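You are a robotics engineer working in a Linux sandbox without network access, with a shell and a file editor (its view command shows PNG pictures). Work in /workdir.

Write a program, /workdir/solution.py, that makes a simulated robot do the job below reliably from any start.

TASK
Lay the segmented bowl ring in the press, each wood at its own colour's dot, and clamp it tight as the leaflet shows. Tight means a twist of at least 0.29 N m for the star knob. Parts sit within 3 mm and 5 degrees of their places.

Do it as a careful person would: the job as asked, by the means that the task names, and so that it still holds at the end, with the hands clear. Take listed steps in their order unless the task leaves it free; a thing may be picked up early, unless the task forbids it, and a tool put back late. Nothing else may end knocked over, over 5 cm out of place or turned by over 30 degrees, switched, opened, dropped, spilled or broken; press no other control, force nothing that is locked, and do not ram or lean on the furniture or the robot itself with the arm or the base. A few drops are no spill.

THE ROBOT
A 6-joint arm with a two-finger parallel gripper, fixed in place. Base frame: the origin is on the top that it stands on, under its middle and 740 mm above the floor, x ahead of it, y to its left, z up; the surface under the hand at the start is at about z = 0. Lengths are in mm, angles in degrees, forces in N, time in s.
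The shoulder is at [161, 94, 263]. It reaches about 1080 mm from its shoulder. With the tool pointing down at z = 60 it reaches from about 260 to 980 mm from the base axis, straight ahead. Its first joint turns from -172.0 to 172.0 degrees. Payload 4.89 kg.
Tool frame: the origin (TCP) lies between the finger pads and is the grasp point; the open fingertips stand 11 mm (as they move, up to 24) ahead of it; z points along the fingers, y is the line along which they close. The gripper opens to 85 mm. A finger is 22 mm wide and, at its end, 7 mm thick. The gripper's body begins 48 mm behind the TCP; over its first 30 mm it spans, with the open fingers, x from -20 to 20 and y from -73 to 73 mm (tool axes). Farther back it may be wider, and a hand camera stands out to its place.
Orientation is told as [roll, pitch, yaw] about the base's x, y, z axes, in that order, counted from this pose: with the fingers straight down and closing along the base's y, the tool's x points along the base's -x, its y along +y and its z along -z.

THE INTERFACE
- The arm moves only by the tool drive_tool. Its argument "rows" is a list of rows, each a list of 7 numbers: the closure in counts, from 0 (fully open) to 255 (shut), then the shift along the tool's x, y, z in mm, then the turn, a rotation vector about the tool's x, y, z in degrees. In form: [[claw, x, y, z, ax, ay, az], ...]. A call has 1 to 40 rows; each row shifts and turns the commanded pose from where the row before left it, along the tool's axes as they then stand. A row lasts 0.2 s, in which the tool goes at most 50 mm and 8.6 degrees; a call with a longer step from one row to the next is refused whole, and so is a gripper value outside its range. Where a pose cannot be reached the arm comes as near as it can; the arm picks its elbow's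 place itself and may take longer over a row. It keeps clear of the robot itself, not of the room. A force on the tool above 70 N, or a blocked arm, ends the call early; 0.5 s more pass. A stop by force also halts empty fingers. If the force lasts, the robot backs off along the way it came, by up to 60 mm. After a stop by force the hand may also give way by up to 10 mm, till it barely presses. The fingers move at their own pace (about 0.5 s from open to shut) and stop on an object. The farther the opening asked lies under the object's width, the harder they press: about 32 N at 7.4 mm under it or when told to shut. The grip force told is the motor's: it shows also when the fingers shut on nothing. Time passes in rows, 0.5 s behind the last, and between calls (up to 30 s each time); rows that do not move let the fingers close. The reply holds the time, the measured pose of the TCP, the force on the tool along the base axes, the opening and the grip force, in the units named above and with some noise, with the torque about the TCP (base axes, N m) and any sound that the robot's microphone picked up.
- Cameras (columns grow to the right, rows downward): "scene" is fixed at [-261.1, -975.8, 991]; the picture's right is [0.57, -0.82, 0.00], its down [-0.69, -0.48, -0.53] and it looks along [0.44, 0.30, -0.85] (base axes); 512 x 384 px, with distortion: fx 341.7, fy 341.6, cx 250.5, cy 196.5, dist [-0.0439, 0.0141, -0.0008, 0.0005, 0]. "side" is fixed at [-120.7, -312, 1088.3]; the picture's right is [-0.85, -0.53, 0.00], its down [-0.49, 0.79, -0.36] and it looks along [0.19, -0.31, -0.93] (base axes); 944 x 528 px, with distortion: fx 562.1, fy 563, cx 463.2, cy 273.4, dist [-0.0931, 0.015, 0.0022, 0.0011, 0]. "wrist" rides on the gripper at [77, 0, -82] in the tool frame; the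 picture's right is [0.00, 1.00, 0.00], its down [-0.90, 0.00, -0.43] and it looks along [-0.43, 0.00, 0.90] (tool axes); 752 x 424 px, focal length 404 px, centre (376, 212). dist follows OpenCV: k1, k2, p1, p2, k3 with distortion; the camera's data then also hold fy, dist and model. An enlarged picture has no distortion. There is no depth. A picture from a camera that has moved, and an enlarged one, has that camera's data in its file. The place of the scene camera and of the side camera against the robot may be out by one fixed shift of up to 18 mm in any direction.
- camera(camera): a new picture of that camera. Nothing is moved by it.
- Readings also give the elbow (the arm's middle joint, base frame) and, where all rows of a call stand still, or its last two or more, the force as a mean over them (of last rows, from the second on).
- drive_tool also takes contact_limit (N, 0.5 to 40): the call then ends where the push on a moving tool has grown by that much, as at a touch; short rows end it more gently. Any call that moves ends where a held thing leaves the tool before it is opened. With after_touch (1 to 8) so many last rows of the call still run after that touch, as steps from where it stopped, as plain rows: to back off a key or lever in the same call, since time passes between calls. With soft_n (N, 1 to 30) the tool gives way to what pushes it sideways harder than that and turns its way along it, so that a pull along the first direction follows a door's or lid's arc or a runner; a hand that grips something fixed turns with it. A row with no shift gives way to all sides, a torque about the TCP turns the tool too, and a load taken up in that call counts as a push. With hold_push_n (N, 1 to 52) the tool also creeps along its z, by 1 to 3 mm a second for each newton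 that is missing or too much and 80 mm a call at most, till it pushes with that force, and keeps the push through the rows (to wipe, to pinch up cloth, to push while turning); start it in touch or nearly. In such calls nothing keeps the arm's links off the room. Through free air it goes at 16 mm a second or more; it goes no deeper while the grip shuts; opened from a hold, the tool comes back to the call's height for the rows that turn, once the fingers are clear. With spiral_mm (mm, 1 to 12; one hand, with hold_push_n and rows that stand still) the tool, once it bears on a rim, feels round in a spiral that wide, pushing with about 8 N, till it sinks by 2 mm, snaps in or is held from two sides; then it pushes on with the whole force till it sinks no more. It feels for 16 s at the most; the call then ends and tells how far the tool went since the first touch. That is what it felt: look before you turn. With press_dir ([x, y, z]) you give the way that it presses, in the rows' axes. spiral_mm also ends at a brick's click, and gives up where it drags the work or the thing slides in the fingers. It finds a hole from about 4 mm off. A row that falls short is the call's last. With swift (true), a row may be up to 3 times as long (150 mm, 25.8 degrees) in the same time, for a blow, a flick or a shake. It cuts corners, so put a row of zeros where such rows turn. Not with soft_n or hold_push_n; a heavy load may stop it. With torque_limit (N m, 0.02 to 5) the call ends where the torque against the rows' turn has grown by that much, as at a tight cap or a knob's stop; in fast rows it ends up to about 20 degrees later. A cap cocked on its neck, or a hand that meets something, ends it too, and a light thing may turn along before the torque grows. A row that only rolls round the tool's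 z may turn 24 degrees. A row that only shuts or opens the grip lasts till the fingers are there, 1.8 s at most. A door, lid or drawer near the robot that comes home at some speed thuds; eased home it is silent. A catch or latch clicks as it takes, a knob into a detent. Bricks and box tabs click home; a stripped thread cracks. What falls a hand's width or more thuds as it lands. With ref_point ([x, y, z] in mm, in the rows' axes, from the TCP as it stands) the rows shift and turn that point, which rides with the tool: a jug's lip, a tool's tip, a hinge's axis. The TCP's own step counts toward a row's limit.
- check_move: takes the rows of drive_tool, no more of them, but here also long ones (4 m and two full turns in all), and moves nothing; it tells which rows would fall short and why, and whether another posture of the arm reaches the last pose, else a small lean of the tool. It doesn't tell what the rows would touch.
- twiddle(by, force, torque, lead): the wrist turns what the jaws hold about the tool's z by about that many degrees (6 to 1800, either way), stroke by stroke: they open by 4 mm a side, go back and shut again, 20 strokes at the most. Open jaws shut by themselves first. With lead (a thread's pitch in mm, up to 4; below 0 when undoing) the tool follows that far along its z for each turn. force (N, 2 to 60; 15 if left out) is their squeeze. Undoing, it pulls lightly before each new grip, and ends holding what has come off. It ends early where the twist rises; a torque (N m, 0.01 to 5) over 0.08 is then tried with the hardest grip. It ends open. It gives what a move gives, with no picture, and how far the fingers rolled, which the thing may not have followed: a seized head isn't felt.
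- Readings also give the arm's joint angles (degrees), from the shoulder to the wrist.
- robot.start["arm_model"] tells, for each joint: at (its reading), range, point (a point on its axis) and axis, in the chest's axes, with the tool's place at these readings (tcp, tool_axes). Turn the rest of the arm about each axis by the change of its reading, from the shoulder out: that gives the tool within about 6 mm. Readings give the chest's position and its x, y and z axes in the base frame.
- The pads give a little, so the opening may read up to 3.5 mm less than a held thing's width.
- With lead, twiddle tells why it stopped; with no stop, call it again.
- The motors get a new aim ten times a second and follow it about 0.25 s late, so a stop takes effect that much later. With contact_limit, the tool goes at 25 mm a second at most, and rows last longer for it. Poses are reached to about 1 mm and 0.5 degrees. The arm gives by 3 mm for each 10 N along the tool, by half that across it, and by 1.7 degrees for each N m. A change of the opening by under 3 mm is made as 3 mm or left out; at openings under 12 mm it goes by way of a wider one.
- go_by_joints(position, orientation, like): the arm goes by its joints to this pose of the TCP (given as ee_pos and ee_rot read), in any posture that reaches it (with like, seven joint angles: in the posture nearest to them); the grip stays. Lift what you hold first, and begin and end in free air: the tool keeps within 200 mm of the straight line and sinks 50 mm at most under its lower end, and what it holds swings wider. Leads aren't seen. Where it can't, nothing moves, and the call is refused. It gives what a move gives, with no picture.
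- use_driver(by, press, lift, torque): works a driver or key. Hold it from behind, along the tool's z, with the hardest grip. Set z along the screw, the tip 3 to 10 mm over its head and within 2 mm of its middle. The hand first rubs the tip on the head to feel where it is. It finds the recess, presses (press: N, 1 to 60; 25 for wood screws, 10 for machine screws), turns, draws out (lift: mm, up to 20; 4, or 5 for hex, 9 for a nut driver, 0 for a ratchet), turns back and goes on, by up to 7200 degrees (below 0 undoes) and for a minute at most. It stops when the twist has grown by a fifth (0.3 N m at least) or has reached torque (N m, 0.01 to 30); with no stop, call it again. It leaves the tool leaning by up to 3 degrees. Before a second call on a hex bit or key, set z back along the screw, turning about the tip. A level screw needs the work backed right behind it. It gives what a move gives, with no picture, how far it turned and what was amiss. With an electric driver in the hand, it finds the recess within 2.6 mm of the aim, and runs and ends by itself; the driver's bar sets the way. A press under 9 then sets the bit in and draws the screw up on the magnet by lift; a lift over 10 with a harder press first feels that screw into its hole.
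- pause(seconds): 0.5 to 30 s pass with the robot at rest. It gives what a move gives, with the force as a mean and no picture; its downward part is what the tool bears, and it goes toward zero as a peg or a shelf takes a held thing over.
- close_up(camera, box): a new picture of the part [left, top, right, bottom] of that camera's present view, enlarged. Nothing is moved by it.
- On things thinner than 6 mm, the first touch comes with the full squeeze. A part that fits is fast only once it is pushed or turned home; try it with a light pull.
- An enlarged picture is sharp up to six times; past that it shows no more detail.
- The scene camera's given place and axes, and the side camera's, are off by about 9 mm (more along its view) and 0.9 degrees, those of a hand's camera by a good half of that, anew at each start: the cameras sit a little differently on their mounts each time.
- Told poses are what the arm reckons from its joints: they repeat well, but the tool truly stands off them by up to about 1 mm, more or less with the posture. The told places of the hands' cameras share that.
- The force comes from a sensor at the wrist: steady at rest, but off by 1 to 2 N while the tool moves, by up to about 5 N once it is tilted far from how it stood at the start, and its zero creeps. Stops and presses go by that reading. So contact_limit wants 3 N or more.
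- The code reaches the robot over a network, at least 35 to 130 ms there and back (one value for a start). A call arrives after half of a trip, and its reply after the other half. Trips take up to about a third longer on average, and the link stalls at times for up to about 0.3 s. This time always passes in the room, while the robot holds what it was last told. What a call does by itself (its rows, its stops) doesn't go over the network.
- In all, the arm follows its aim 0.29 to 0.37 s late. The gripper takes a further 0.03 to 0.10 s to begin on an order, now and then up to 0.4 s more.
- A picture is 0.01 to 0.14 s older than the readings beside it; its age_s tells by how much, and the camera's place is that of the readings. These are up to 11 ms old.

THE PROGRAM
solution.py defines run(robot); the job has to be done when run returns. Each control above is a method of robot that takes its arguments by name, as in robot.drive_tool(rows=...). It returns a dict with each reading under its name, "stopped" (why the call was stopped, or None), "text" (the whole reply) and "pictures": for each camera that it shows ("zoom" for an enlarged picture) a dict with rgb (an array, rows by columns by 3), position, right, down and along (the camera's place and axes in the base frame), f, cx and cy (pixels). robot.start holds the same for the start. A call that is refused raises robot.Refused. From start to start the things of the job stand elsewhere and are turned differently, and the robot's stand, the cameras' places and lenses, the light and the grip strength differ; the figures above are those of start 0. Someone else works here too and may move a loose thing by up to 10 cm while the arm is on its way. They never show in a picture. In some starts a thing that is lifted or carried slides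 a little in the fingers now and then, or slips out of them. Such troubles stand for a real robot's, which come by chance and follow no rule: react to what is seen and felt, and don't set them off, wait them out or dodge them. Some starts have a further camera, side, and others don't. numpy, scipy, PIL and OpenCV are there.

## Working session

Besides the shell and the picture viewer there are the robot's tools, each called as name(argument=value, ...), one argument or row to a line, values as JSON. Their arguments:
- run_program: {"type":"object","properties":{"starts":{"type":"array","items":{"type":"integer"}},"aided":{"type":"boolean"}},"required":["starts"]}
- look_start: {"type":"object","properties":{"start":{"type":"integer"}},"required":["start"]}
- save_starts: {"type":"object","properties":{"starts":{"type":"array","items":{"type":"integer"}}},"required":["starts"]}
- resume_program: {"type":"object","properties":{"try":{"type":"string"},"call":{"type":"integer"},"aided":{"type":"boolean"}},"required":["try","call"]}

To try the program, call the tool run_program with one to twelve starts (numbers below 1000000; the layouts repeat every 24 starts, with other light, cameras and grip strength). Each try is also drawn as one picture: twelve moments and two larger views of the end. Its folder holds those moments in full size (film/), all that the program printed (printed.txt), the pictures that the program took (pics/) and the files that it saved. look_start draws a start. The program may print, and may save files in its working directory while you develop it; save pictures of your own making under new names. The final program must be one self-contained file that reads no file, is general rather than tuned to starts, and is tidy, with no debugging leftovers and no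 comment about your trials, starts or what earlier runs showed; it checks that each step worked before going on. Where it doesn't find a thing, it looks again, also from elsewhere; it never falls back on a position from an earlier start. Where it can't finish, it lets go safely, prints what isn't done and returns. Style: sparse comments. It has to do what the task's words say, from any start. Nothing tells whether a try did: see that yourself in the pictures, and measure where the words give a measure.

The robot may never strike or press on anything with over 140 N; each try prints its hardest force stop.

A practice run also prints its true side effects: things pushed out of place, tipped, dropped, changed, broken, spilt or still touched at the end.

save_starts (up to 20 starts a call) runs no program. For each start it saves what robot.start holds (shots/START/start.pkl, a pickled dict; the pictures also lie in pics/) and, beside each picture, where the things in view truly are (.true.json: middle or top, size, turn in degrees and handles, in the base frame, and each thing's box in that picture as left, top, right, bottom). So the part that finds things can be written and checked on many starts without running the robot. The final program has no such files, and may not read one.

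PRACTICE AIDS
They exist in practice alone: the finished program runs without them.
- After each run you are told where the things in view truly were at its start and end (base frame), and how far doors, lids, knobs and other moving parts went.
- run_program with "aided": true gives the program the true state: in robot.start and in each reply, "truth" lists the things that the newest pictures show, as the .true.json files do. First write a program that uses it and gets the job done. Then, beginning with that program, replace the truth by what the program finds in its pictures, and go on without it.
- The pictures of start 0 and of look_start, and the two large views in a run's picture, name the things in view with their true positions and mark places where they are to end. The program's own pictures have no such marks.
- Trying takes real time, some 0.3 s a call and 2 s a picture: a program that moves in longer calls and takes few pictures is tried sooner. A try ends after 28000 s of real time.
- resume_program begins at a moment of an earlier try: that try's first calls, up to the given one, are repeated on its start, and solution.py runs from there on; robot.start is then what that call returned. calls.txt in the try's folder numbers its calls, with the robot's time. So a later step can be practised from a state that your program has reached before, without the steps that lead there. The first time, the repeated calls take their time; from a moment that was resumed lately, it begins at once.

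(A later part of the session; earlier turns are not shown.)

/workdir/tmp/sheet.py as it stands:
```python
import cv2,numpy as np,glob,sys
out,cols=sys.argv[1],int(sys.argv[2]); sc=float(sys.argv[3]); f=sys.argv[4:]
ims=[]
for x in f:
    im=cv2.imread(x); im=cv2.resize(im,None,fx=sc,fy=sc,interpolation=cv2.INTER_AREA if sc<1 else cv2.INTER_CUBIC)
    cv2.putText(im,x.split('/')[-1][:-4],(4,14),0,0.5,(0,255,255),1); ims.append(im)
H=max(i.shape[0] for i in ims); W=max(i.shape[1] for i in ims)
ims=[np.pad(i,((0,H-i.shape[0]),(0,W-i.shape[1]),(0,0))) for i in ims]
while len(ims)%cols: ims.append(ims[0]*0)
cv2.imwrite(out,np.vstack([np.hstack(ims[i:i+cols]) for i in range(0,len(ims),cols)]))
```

View /workdir/tmp/a.png

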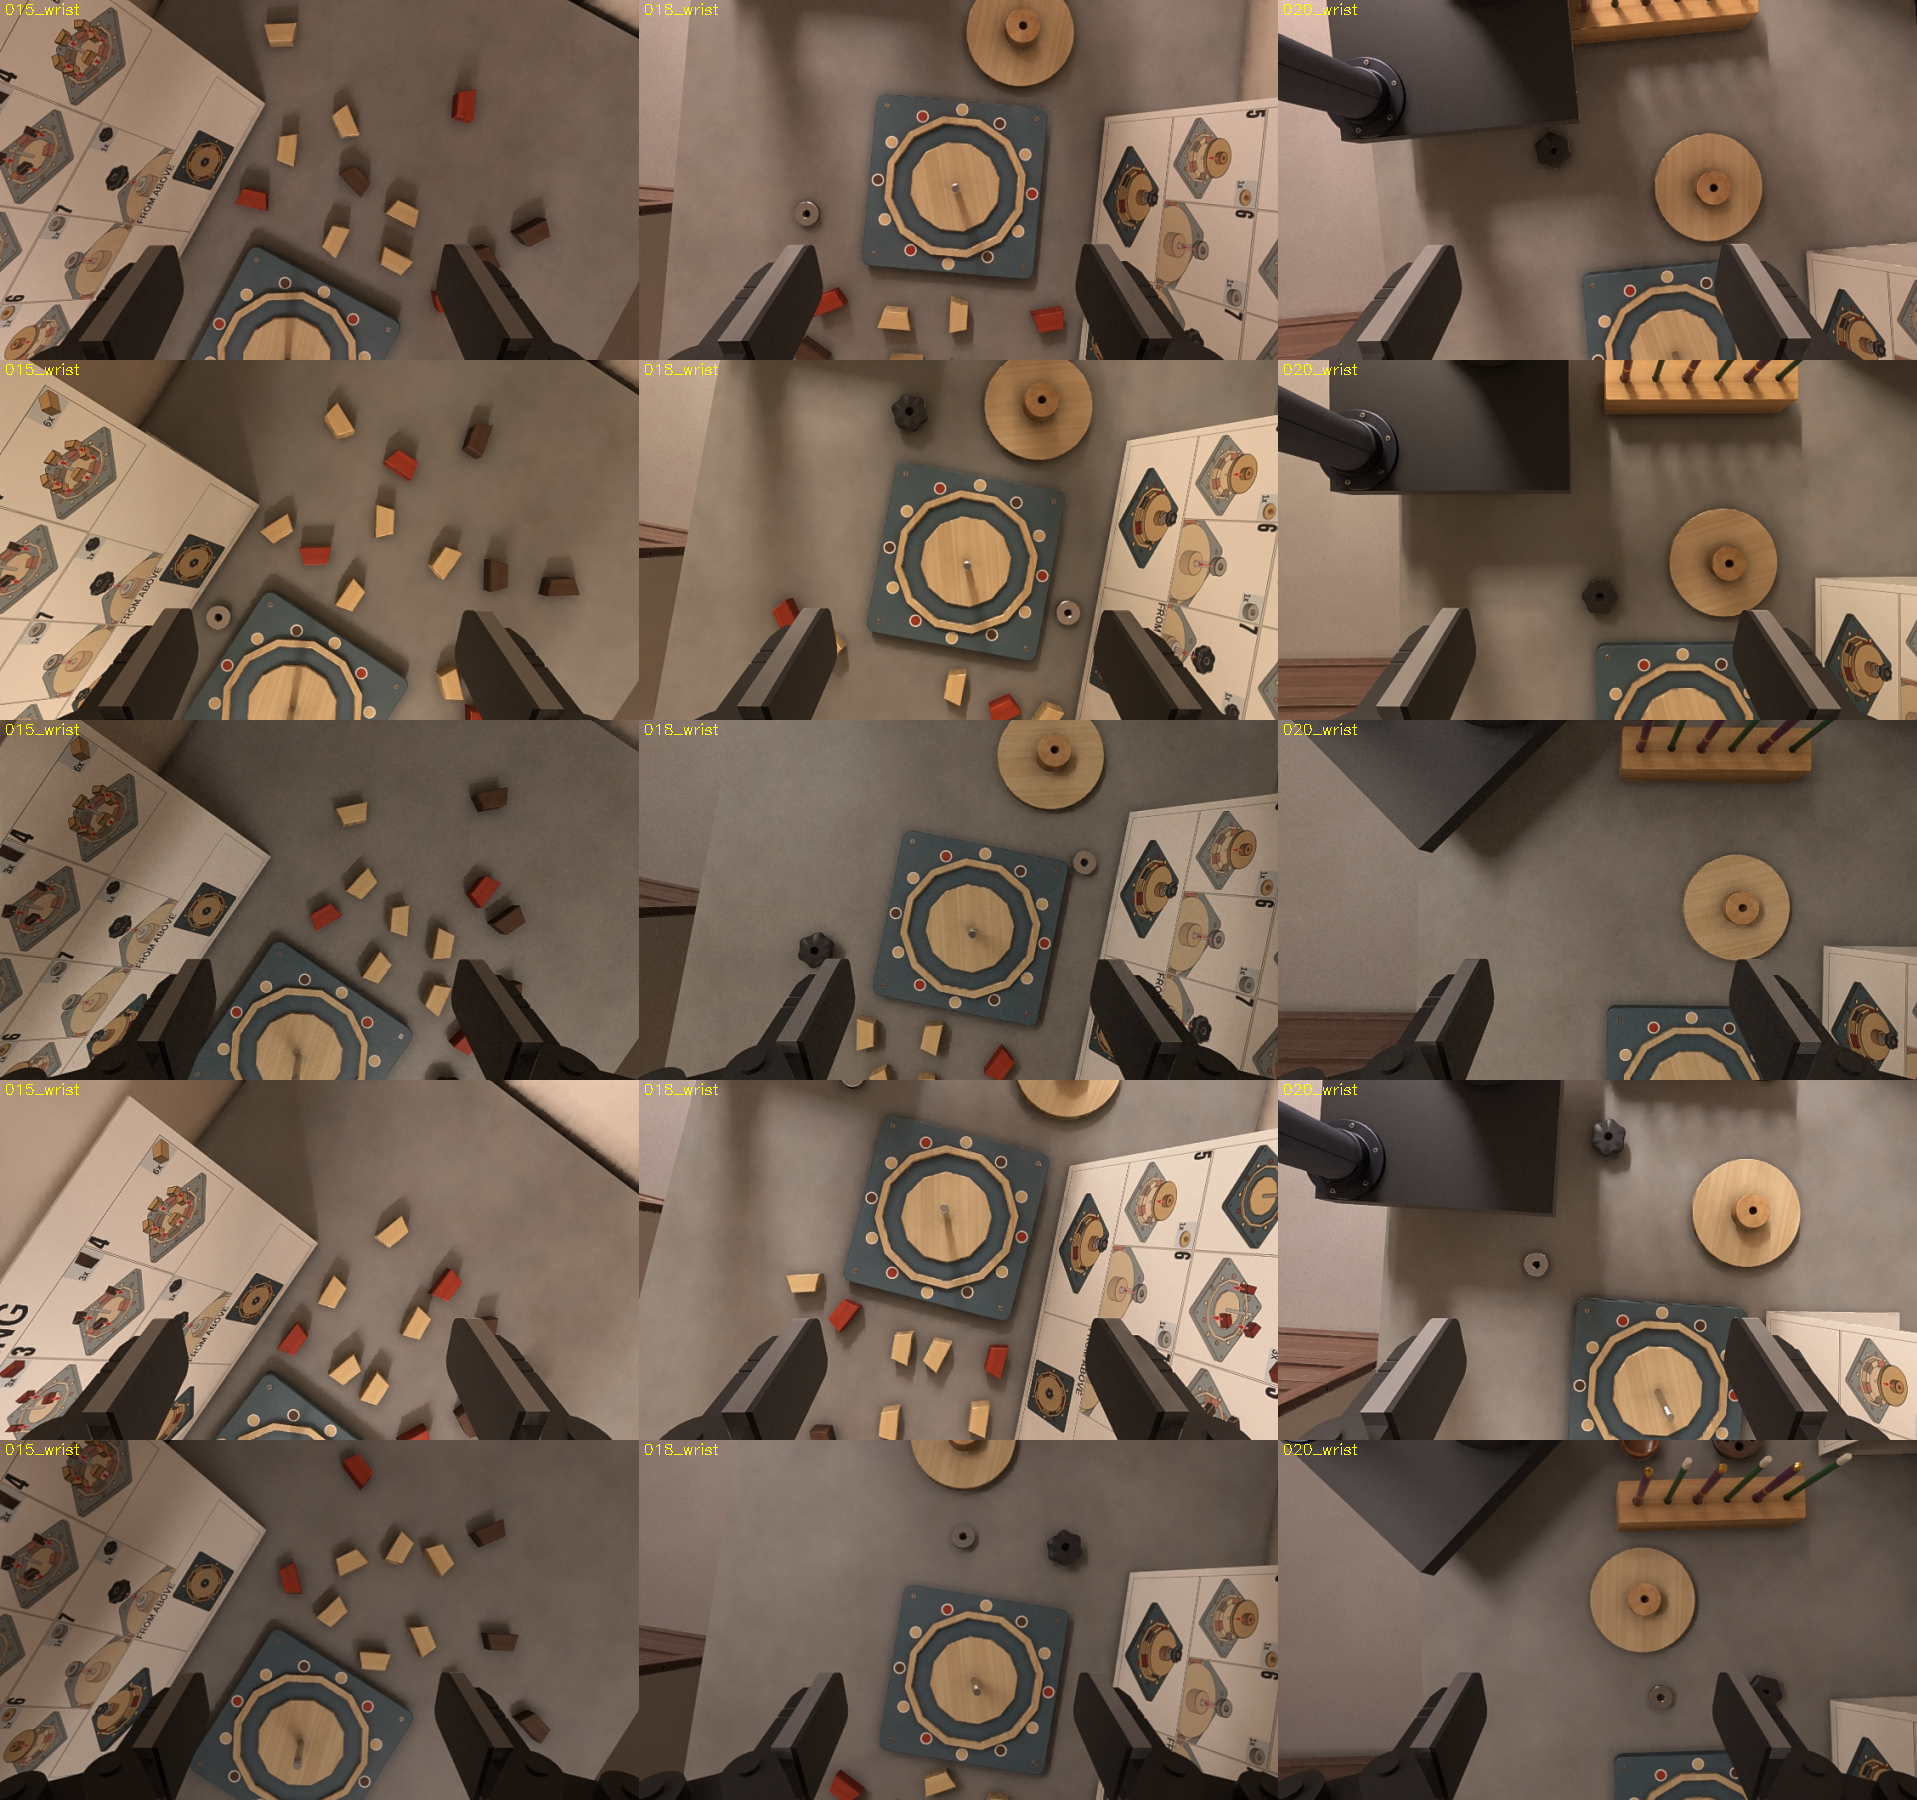

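```bash
cd /workdir && python3 tmp/sheet.py tmp/a.png 4 0.66 $(for s in 24 33 44; do ls runs/008_start$s/pics/*wrist.png | tail -n 8; done)
```

```text
(no output)
```

View /workdir/tmp/a.png

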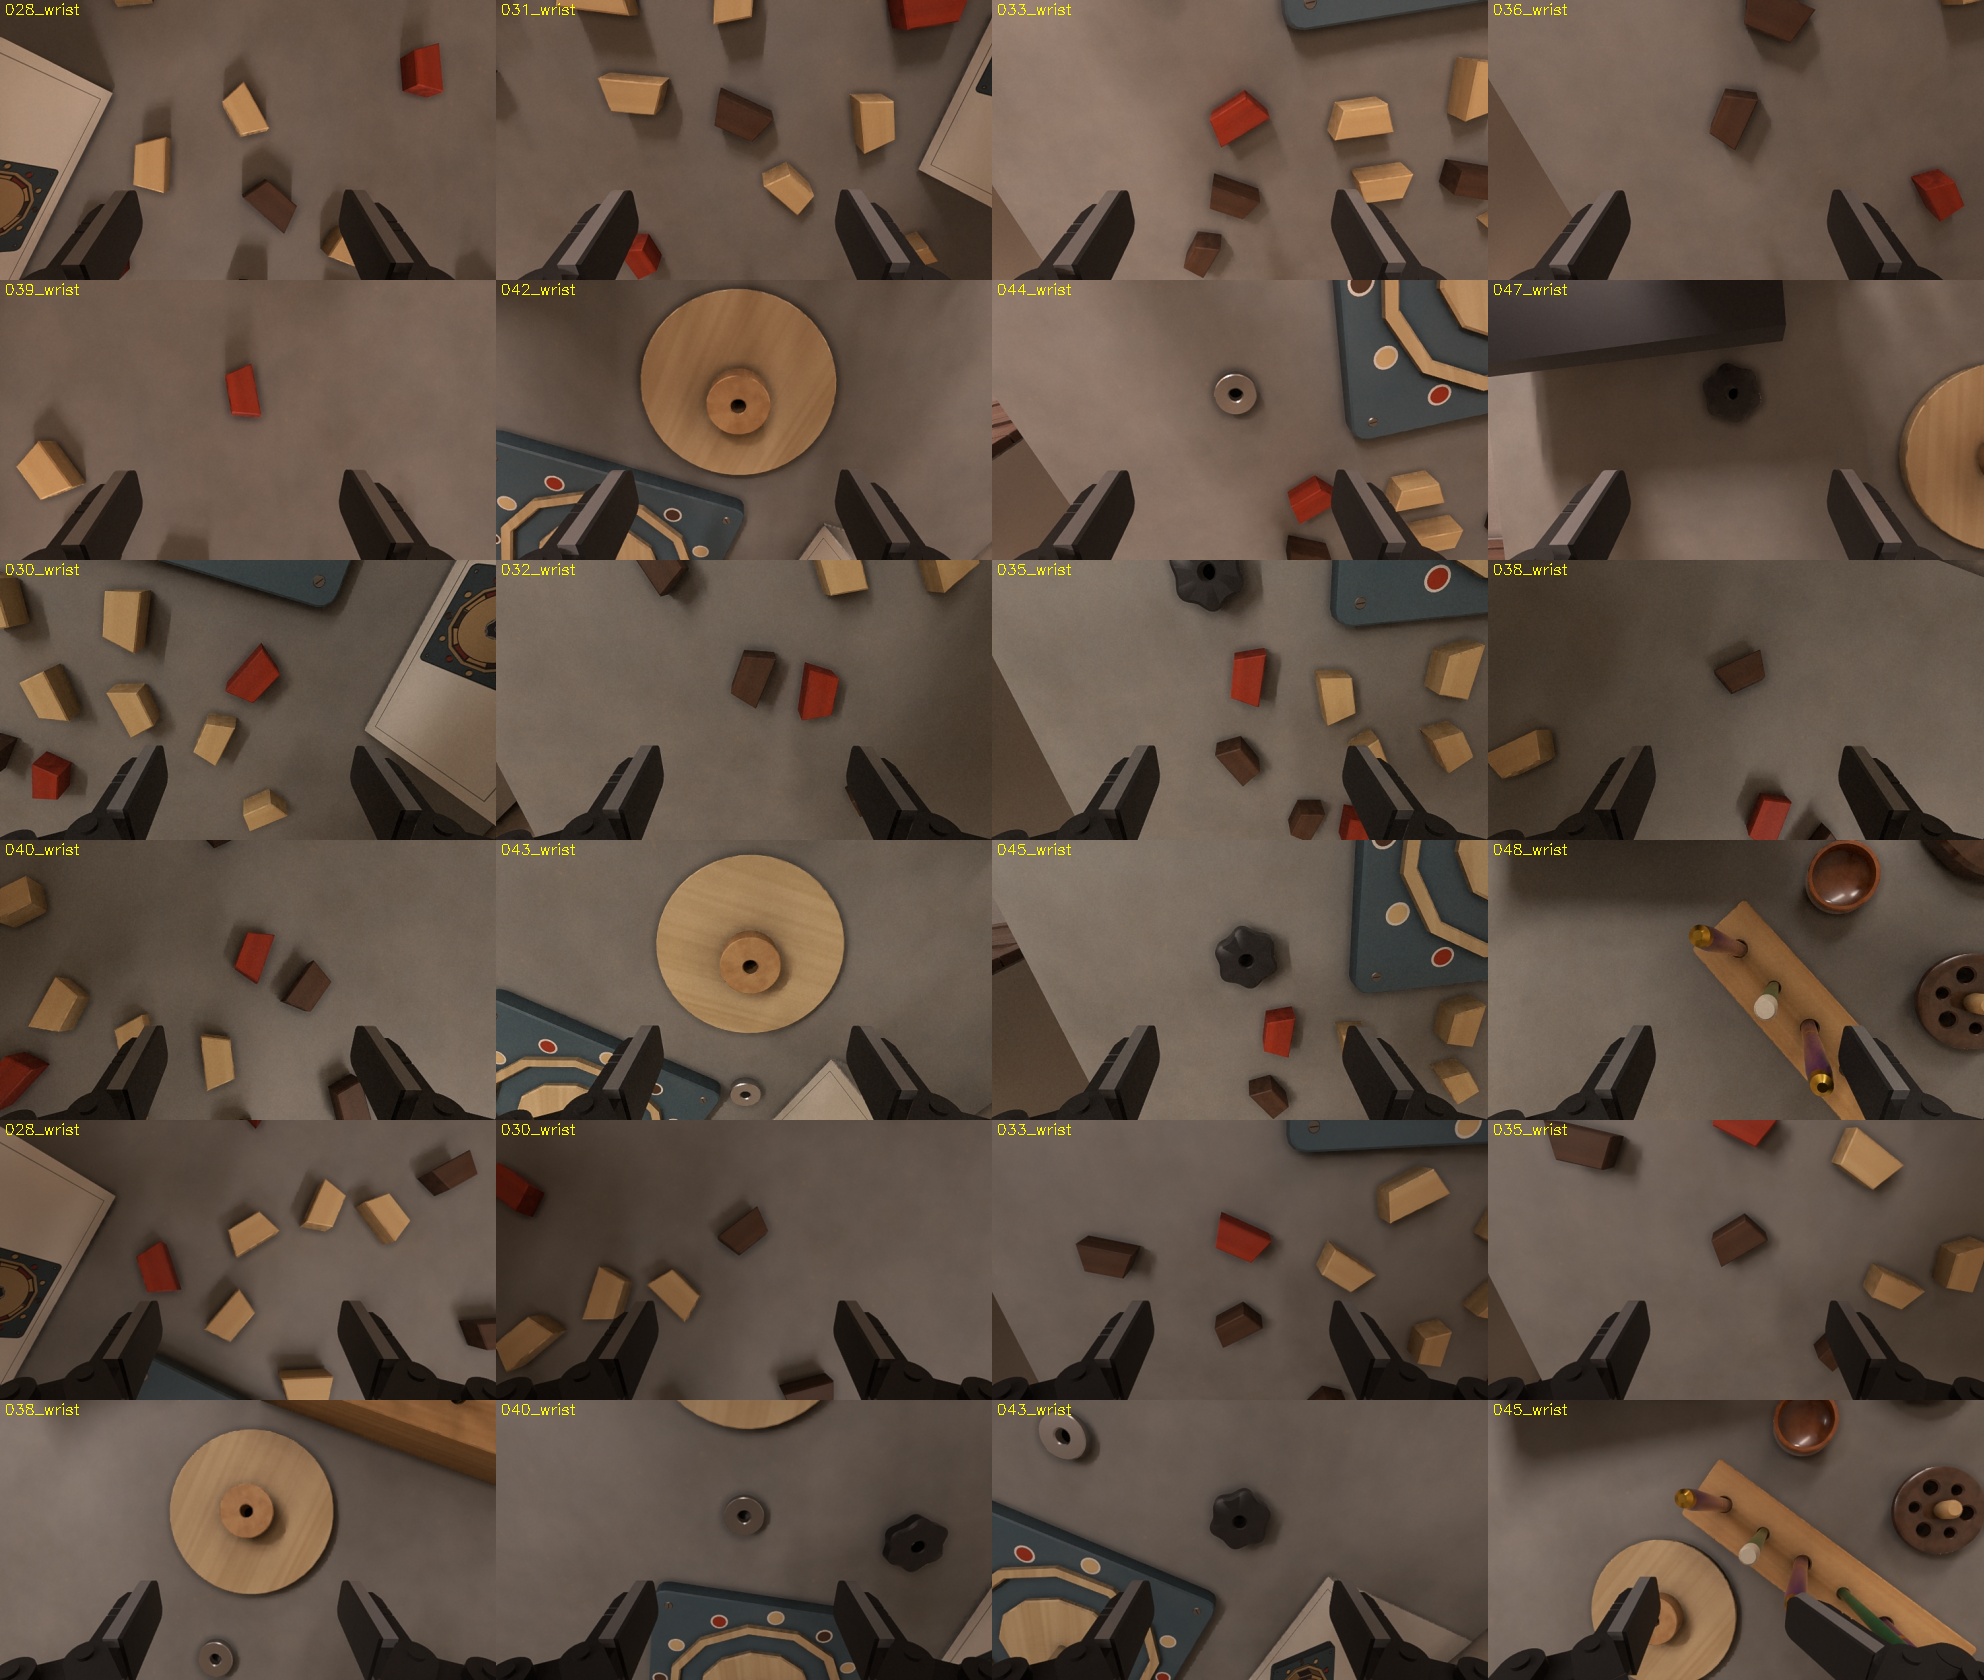

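```bash
cd /workdir && ls && ls src tmp runs && cat src/a_geom.py src/b_arm.py
```

```text
base.py
explore1.py
explore2.py
explore3.py
pics
runs
shots
solution.py
src
start0
tmp
runs:
003_start1
004_start1
005_start1
006_start1
007_start1
008_start24
008_start28
008_start33
008_start37
008_start41
008_start44

src:
a_geom.py
b_arm.py
c_view.py
d_press.py
dev_gather.py
dev_rec.py

tmp:
a.png
cal1.npy
cal1.py
cal2.py
geo1.py
lay.py
m_scene_0.png
m_scene_12.png
m_side_0.png
m_side_12.png
m_side_18.png
m_side_6.png
meas.py
mont.py
sheet.py
t1.py
top.py
top_0.png
top_12.png
"""Lays a segmented ring in its press and clamps it. Lengths in mm, angles in degrees."""
from dataclasses import dataclass
from itertools import product

import cv2
import numpy as np
from scipy.ndimage import map_coordinates, maximum_filter
from scipy.optimize import least_squares
from scipy.spatial.transform import Rotation

UP = np.array([0.0, 0.0, 1.0])
TOOL_DOWN = np.diag([-1.0, 1.0, -1.0])
LENS_AT = np.array([77.0, 0.0, -81.8])
LENS_AXES = np.array([[0, -0.903, -0.4297], [1, 0, 0], [0, -0.4297, 0.903]])

PLATE_HALF, PLATE_TOP, FENCE_TOP = 125.0, 18.0, 24.0
DOT_CIRCLE, DOT_RADIUS, SLOT_CIRCLE = 108.0, 8.7, 72.75
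ROD_RADIUS, ROD_TOP, ROD_PITCH = 5.0, 101.0, 1.5
SEG_DEPTH, SEG_LONG, SEG_SHORT, SEG_HEIGHT = 24.0, 45.1, 32.2, 22.0
LEAFLET_WIDTH, LEAFLET_HEIGHT, LEAFLET_RUN, LEAFLET_DEPTH = 420.0, 265.0, 135.0, 193.0


class Trouble(Exception):
    """A step that can't be finished."""


def unit(v):
    return v / np.linalg.norm(v, axis=-1, keepdims=True)


def dot(a, b):
    return np.sum(a * b, axis=-1)


def heading(angle):
    a = np.radians(angle)
    return np.stack([np.cos(a), np.sin(a), np.zeros_like(a)], -1)


def bearing(v):
    return np.degrees(np.arctan2(v[..., 1], v[..., 0]))


def wrap(angle):
    return (angle + 180.0) % 360.0 - 180.0


def turn(rotvec):
    return Rotation.from_rotvec(rotvec, degrees=True).as_matrix()


def turn_between(a, b):
    """Rotation vector, in a's axes, that takes a to b."""
    return Rotation.from_matrix(a.T @ b).as_rotvec(degrees=True)


def at_height(p, z):
    return np.array([p[0], p[1], z], float)


def apart(a, b):
    return float(np.hypot(a[0] - b[0], a[1] - b[1]))


def tool_axes(facing, lean=0.0):
    """The camera's side faces the bearing `facing`; the fingers lean that way by `lean`."""
    out, a = heading(facing), np.radians(lean)[..., None]
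    x = out * np.cos(a) + UP * np.sin(a)
    z = out * np.sin(a) - UP * np.cos(a)
    return np.stack([x, np.cross(z, x), z], -1)


def finger_reach(opening):
    return float(np.interp(opening, [0, 24, 35, 52, 68, 85], [23.7, 23.8, 23.0, 20.4, 16.5, 11.0]))


class Kinematics:
    """Closed-form model of the arm in the posture that it starts in."""

    def __init__(self, start):
        model = start["arm_model"]
        chest = np.array(start["chest position"], float)
        point, axis = np.array(model["point"]) + chest, np.array(model["axis"])
        side, flat = axis[1], lambda v: np.linalg.norm(v - (v @ axis[1]) * axis[1])
        self.root = point[0]
        self.upper, self.fore = flat(point[3] - point[1]), flat(point[4] - point[3])
        self.offsets = (point[[1, 4, 5]] - point[0]) @ side
        self.knuckle = (point[6] - point[5]) @ axis[5] * np.sign(axis[5] @ np.cross(axis[6], side))
        self.length = (np.array(model["tcp"]) + chest - point[5]) @ axis[6]
        self.roll_limit = model["range"][6][1] - 3.0
        bend = np.radians([model["range"][3][1] - 7.0, model["range"][3][0] + 10.0])
        self.spans = np.sqrt(self.upper**2 + self.fore**2 + 2 * self.upper * self.fore * np.cos(bend))

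    def plane(self, p, z):
        wrist = p - self.length * z - self.root
        radius = np.maximum(np.hypot(wrist[..., 0], wrist[..., 1]), self.offsets[2] + 1)
        out = heading(bearing(wrist) - np.degrees(np.arcsin(self.offsets[2] / radius)))
        side = np.cross(UP, out)
        return wrist, out, side, unit(np.cross(z, side))

    def roll(self, p, R):
        link = self.plane(p, R[..., 2])[3]
        return np.degrees(np.arctan2(dot(R[..., 1], link), -dot(R[..., 0], link)))

    def axes(self, p, z, roll):
        link, a = self.plane(p, z)[3], np.radians(roll)[..., None]
        x = -link * np.cos(a) - np.cross(z, link) * np.sin(a)
        return np.stack([x, np.cross(z, x), z], -1)

    def solve(self, p, R):
        """Whether the poses are in reach, and the elbow and wrist points that go with them."""
        wrist, out, side, link = self.plane(p, R[..., 2])
        inner = wrist - self.knuckle * link
        r, h = dot(inner, out), inner[..., 2]
        span = np.hypot(r, h)
        ok = (span > self.spans[0]) & (span < self.spans[1]) & (r > 135)
        ok &= np.abs(self.roll(p, R)) < self.roll_limit
        cos = (self.upper**2 + span**2 - self.fore**2) / (2 * self.upper * np.maximum(span, 1))
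        rise = (np.arctan2(h, r) + np.arccos(np.clip(cos, -1, 1)))[..., None]
        elbow = self.upper * (out * np.cos(rise) + UP * np.sin(rise)) + side * self.offsets[1]
        outer = inner + side * (self.offsets[1] - self.offsets[2])
        return ok, np.stack([elbow, outer, inner, wrist], -2) + self.root

    def line(self, start, end, step, swing=8.0):
        """Poses from start (left out) to end, with the last joint kept within its range."""
        (p0, R0), (p1, R1) = start, end
        roll0, roll1 = self.roll(p0, R0), self.roll(p1, R1)
        count = int(np.linalg.norm(p1 - p0) / step) + 1
        while True:
            t = np.linspace(0, 1, count + 1)[:, None]
            p = p0 + t * (p1 - p0)
            R = self.axes(p, unit(R0[:, 2] + t * (R1[:, 2] - R0[:, 2])), roll0 + t[:, 0] * (roll1 - roll0))
            most = np.degrees(Rotation.from_matrix(R[:-1].transpose(0, 2, 1) @ R[1:]).magnitude().max())
            if most <= swing:
                return p[1:], R[1:]
            count = max(count + 1, int(count * min(most / swing, 30)))


class Arm:
    """Moves the tool to poses in the base frame and takes pictures."""

    def __init__(self, robot):
        self.robot = robot
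        self.kin = Kinematics(robot.start)
        self.claw = 0
        self.mount = np.zeros(6)
        self.read(robot.start, resync=True)

    def read(self, reply, resync=False):
        self.p = np.array(reply["ee_pos"], float)
        self.R = Rotation.from_euler("xyz", reply["ee_rot"], degrees=True).as_matrix() @ TOOL_DOWN
        self.width = reply["grip_width"]
        self.force = np.array(reply["wrist_force"], float)
        self.reply = reply
        if resync:
            self.aim = (self.p, self.R)
        return reply

    @staticmethod
    def claw_for(opening):
        return int(round(np.interp(opening, [0, 24, 52, 85], [255, 183, 100, 0])))

    def drive(self, poses, **options):
        """Runs through the poses, one a row; returns why it stopped early, if it did."""
        for first in range(0, len(poses), 40):
            rows = []
            for p, R in poses[first:first + 40]:
                shift = self.aim[1].T @ (p - self.aim[0])
                rows.append([self.claw, *shift.tolist(), *turn_between(self.aim[1], R).tolist()])
                self.aim = (p, R)
            reply = self.read(self.robot.drive_tool(rows=rows, **options))
            error, twist = self.p - self.aim[0], turn_between(self.aim[1], self.R)
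            if reply["stopped"] or np.linalg.norm(error) > 6:
                self.aim = (self.p, self.R)
                return reply["stopped"] or "fell short"
            if not options and np.linalg.norm(error) < 2.5:
                self.aim = (self.aim[0] + 0.2 * error, self.aim[1] @ turn(0.2 * twist))
        return None

    def move(self, *stops, step=45.0, **options):
        poses, last = [], self.aim
        for stop in stops:
            poses += zip(*self.kin.line(last, stop, step))
            last = stop
        return self.drive(poses, **options)

    def grip(self, opening):
        self.claw = self.claw_for(opening)
        self.drive([self.aim])
        return self.width

    def look(self):
        picture = self.robot.camera(camera="wrist")["pictures"]["wrist"]
        told = np.array([picture["right"], picture["down"], picture["along"]], float).T
        view = View(picture, (self.p, Rotation.from_matrix(told @ LENS_AXES.T).as_matrix()), self.width)
        view.mount(self.mount)
        return view
```

```bash
cd /workdir && cat src/c_view.py src/d_press.py src/dev_rec.py src/dev_gather.py
```

```text
class View:
    """A picture with the pose of its camera."""

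    def __init__(self, picture, tool=None, opening=None):
        self.rgb = np.asarray(picture["rgb"], np.float32)
        self.focal = np.array([picture["f"], picture.get("fy", picture["f"])])
        self.centre = np.array([picture["cx"], picture["cy"]])
        self.dist = picture.get("dist")
        self.p = np.array(picture["position"], float)
        self.R = np.array([picture["right"], picture["down"], picture["along"]], float).T
        self.tool, self.opening = tool, opening
        self.log = np.log(cv2.GaussianBlur(self.rgb, (0, 0), 0.7) + 6.0)
        self.open = np.ones(self.rgb.shape[:2], np.float32)

    def mount(self, error):
        """Places a hand camera on the tool, and masks what the fingers hide."""
        p, R = self.tool
        self.p, self.R = p + R @ (LENS_AT + error[:3]), R @ LENS_AXES @ turn(error[3:])
        return self

    def mask_fingers(self):
        p, R = self.tool
        half, tip = self.opening / 2, finger_reach(self.opening)
        for s in (1, -1):
            corners = [(x, s * y, z) for x in (-13, 13)
                       for y, z in ((half - 2, tip + 2), (half + 9, tip + 2), (half - 2, -22), (half + 20, -22))]
            hull = cv2.convexHull(self.project(p + np.array(corners) @ R.T).astype(np.int32))
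            cv2.fillConvexPoly(self.open, hull, 0.0)

    def project(self, points):
        q = (points - self.p) @ self.R
        q = q[..., :2] / np.maximum(q[..., 2:], 1.0)
        if self.dist is not None:
            k1, k2, p1, p2, k3 = self.dist
            x, y = np.moveaxis(np.clip(q, -1.5, 1.5), -1, 0)
            r2 = x * x + y * y
            s = 1 + r2 * (k1 + r2 * (k2 + r2 * k3))
            q = np.stack([x * s + 2 * p1 * x * y + p2 * (r2 + 2 * x * x),
                          y * s + 2 * p2 * x * y + p1 * (r2 + 2 * y * y)], -1)
        return q * self.focal + self.centre

    def on_level(self, pixels, z):
        q = (np.asarray(pixels, float) - self.centre) / self.focal
        ray = np.concatenate([q, np.ones_like(q[..., :1])], -1) @ self.R.T
        return self.p + ray * ((z - self.p[2]) / np.minimum(ray[..., 2:], -1e-3))

    def at(self, image, pixels):
        """Samples an image between its pixels; outside of it the value is 0."""
        flat = np.asarray(pixels, np.float32).reshape(-1, 2)
        rows = np.pad(flat, ((0, -len(flat) % 512), (0, 0))).reshape(-1, 512, 2)
        values = cv2.remap(image, np.clip(rows, -9, 9999), None, cv2.INTER_LINEAR)
        return values.reshape(-1, *image.shape[2:])[:len(flat)].reshape(*np.shape(pixels)[:-1], *image.shape[2:])

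    def sample(self, image, points):
        return self.at(image, self.project(points))

    def sees(self, points):
        return self.sample(self.open, points) > 0.99


def grid(centre, half, pitch, z):
    steps = np.arange(-half, half + pitch / 2, pitch)
    x, y = np.meshgrid(centre[0] + steps, centre[1] + steps, indexing="ij")
    return np.stack([x, y, np.full_like(x, z)], -1)


def ring_mean(image, seen, pitch, inner, outer):
    """Mean of a top view over a ring round every point, and the share of the ring that is seen."""
    n = int(outer / pitch) + 1
    r = np.hypot(*np.mgrid[-n:n + 1, -n:n + 1]) * pitch
    kernel = ((r >= inner) & (r <= outer)).astype(np.float32)
    kernel /= kernel.sum()
    seen = seen.astype(np.float32)
    share = cv2.filter2D(seen, -1, kernel, borderType=cv2.BORDER_CONSTANT)
    total = cv2.filter2D(image * seen, -1, kernel, borderType=cv2.BORDER_CONSTANT)
    return total / np.maximum(share, 1e-3), share


def spot_press(view):
    """Score and place of the best match for wood, blue channel, wooden fence and blue plate."""
    points = grid((0, 0), 1100, 3.0, PLATE_TOP + 3)
    seen = view.sees(points)
    warmth = view.sample(view.log[..., 0] - view.log[..., 2], points)
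    rings = [ring_mean(warmth, seen, 3.0, *r) for r in ((15, 54), (66, 80), (87, 95), (101, 122))]
    boss, channel, fence, plate = (mean for mean, _ in rings)
    score = np.minimum.reduce([(boss - channel) / 2, (boss - plate) / 2, fence - channel, fence - plate])
    score[np.minimum.reduce([share for _, share in rings]) < 0.6] = 0
    best = np.unravel_index(np.argmax(score), score.shape)
    return float(score[best]), at_height(points[best], 0)


class Press:
    """The press: its middle, its turn and the wood that each of its twelve dots asks for."""

    def __init__(self, view, centre):
        around = heading(np.arange(0, 360, 30.0))
        shifts = grid((0, 0), 6, 1.5, 0).reshape(-1, 3)
        best = -np.inf
        for yaw in np.arange(0, 30, 0.75):
            dots = centre + shifts[:, None] + DOT_CIRCLE * heading(yaw + np.arange(0, 360, 30.0)) + PLATE_TOP * UP
            rim, beside = (view.sample(view.log[..., 1], dots[:, :, None] + r * around) for r in (7.8, 11))
            score = np.median(rim - beside, axis=2).mean(axis=1)
            if score.max() > best:
                best, self.yaw, self.centre = score.max(), yaw, centre + shifts[score.argmax()]
        self.woods = None

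    def bearings(self):
        return self.yaw + np.arange(0, 360, 30.0)

    def dots(self):
        return self.centre + DOT_CIRCLE * heading(self.bearings()) + PLATE_TOP * UP

    def slot(self, k):
        return self.centre + SLOT_CIRCLE * heading(self.bearings()[k])

    def find_dots(self, view, search):
        """Pixels of the dots' middles, from the outer edges of their white rims."""
        around = heading(np.arange(0, 360, 12.0))
        green = view.log[..., 1]
        shifts = grid((0, 0), search, 0.75, 0).reshape(-1, 1, 1, 3)
        rim, beside = (view.sample(green, self.dots()[:, None] + shifts + r * around) for r in (7.8, 10.5))
        common = np.median(rim - beside, axis=2).mean(axis=1).argmax()
        radii, found = np.arange(7.0, 11.0, 0.1), {}
        for k, middle in enumerate(self.dots() + shifts[common, 0]):
            if not view.sees(middle + 11 * around).all():
                continue
            for _ in range(2):
                profile = view.sample(np.exp(green), middle + around[:, None] * radii[:, None])
                fall = cv2.GaussianBlur(-np.diff(profile, axis=1), (0, 0), 2.5, sigmaY=0.01)
                edge = radii[fall.argmax(axis=1)] + 0.05
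                fit = least_squares(lambda x: edge - x[2] - around[:, :2] @ x[:2], [0, 0, DOT_RADIUS],
                                    loss="cauchy", f_scale=0.15)
                middle = middle + [*fit.x[:2], 0]
            if np.mean(np.abs(fit.fun) < 0.35) > 0.8 and abs(fit.x[2] - DOT_RADIUS) < 0.7:
                found[k] = view.project(middle)
        return found

    def calibrate(self, sightings):
        """Fits the press's pose and the hand camera's mounting error; returns that and the misfit."""
        def misfit(x):
            self.centre, self.yaw = x[6:9], x[9]
            dots = self.dots()
            errors = [view.mount(x[:6]).project(dots[list(found)]) - list(found.values())
                      for view, found in sightings if found]
            prior = np.r_[x[:3] / 5, x[3:6] / 0.6, x[8] / 0.3] * 0.3
            return np.r_[np.concatenate(errors).ravel(), prior]

        fit = least_squares(misfit, np.r_[np.zeros(6), self.centre, self.yaw], loss="soft_l1", f_scale=0.4)
        misfit(fit.x)
        return fit.x[:6], float(np.sqrt(np.mean(fit.fun[:-7] ** 2)))

    def read_colours(self, sightings):
        patch = grid((0, 0), 3, 1.5, 0).reshape(-1, 3)
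        colours = []
        for k, middle in enumerate(self.dots()):
            seen = [view.sample(view.log, middle + patch).mean(axis=0)
                    - np.median(view.sample(view.log, self.centre + FENCE_TOP * UP + 35 * heading(self.bearings())), axis=0)
                    for view, found in sightings if k in found]
            if not seen:
                return False
            colours.append(np.median(seen, axis=0))
        red, green, _ = np.array(colours).T
        self.woods = ["padauk" if r - g > 0.55 else "maple" if g > -0.5 else "walnut" for r, g in zip(red, green)]
        return True


import pickle as _pk, time as _tm
_look = Arm.look
_count = [0]
def _rec_look(self, *a, **k):
    import inspect
    view = _look(self, *a, **k)
    _count[0] += 1
    tag = '_'.join(f.function for f in inspect.stack()[1:3])
    ok, png = cv2.imencode('.png', view.rgb.astype(np.uint8))
    _pk.dump(dict(png=png.tobytes(), f=view.focal[0], c=view.centre, tool=view.tool, opening=view.opening, mount=self.mount, tag=tag,
                  truth=getattr(self.robot, 'truth', None), time=self.reply['time_s'], note=getattr(self,'note',None)), open(f'v_{_count[0]:03d}.pkl', 'wb'))
    return view
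Arm.look = _rec_look
class Spy:
    def __init__(self, robot):
        self._r = robot; self.start = robot.start; self.Refused = robot.Refused; self.truth = robot.start.get('truth')
    def __getattr__(self, name):
        def call(**k):
            r = getattr(self._r, name)(**k)
            if r.get('truth') is not None: self.truth = r['truth']
            return r
        return call
def run(robot):
    robot = Spy(robot)
    arm = Arm(robot); kin = arm.kin
    known = {}
    for t in robot.start['truth']: known[(t['name'], tuple(t['centre']))] = t
    score, centre = max((spot_press(View(robot.start['pictures'][k])) for k in ('scene',)), key=lambda s: s[0])
    def cam_pose(target, distance, roll, lean):
        facing = bearing(target - kin.root) + 165 - roll
        for _ in range(3):
            R = tool_axes(np.array(facing), np.array(float(lean)))
            p = target - R @ (LENS_AT + distance * LENS_AXES[:, 2])
            facing -= wrap(roll - kin.roll(p, R))
        return p, R
    def go(*stops):
        r = arm.move(*stops)
        if r: print('STOP', r, stops[-1][0], arm.reply['text'])
    go((at_height(arm.p, 400), arm.R), cam_pose(centre, 480, -70, 25))
    view = arm.look(); view.mask_fingers()
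    score, centre = spot_press(view); print(score, centre)
    press = Press(view, centre)
    sight = []
    for roll, lean, dist in ((-150, 0, 310), (-60, 0, 300), (30, 25, 290), (120, 0, 300)):
        go(cam_pose(press.centre + PLATE_TOP * UP, dist, roll, lean))
        view = arm.look(); view.mask_fingers()
        sight.append((view, press.find_dots(view, 6)))
    arm.mount, err = press.calibrate(sight)
    print([len(s[1]) for s in sight], arm.mount.round(2), err, press.centre.round(2), press.yaw, press.read_colours(sight), press.woods)
    out = heading(bearing(press.centre - kin.root))
    for r, roll in ((830, 160), (560, 0), (300, 0)):
        T = at_height(kin.root, 0) + r * out
        go((at_height(arm.aim[0], max(arm.aim[0][2], 350)), arm.aim[1]), cam_pose(T, 500, roll, 25.4))
        arm.look()
        for t in robot.truth: known[(t['name'], tuple(t['centre']))] = t
    _pk.dump((known, vars(press), arm.mount, robot.start['arm_model'], robot.start['chest position']), open('known.pkl', 'wb'))
    n = 0
    for (name, c), t in known.items():
        c = np.array(c); r = apart(c, kin.root)
        if 'pencil' in name or 'leaflet' in name: continue
        if 'segment' in name:
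            if name.startswith('maple') and n >= 2: continue
            n += name.startswith('maple')
        z = heading(bearing(c - kin.root)) * (0.6 if r > 900 else -0.45 if r < 330 else 0) - UP
        z = unit(z)
        p = at_height(c, 25) - z * 130
        R = kin.axes(p, z, np.array(165.0 if r > 900 else 0.0))
        if not kin.solve(p, R)[0] or (c - press.centre) @ heading(0 if centre[1] < -350 else 45) > 110: continue
        if not (r > 900 or r < 330): p = at_height(c, 130)
        go((at_height(arm.aim[0], 200) - 60*heading(bearing(arm.aim[0]-kin.root))*(apart(arm.aim[0],kin.root)>850), arm.aim[1]), (at_height(p, 200) - 60*heading(bearing(c-kin.root))*(r>900), R), (p, R))
        arm.note = name
        arm.look()
```

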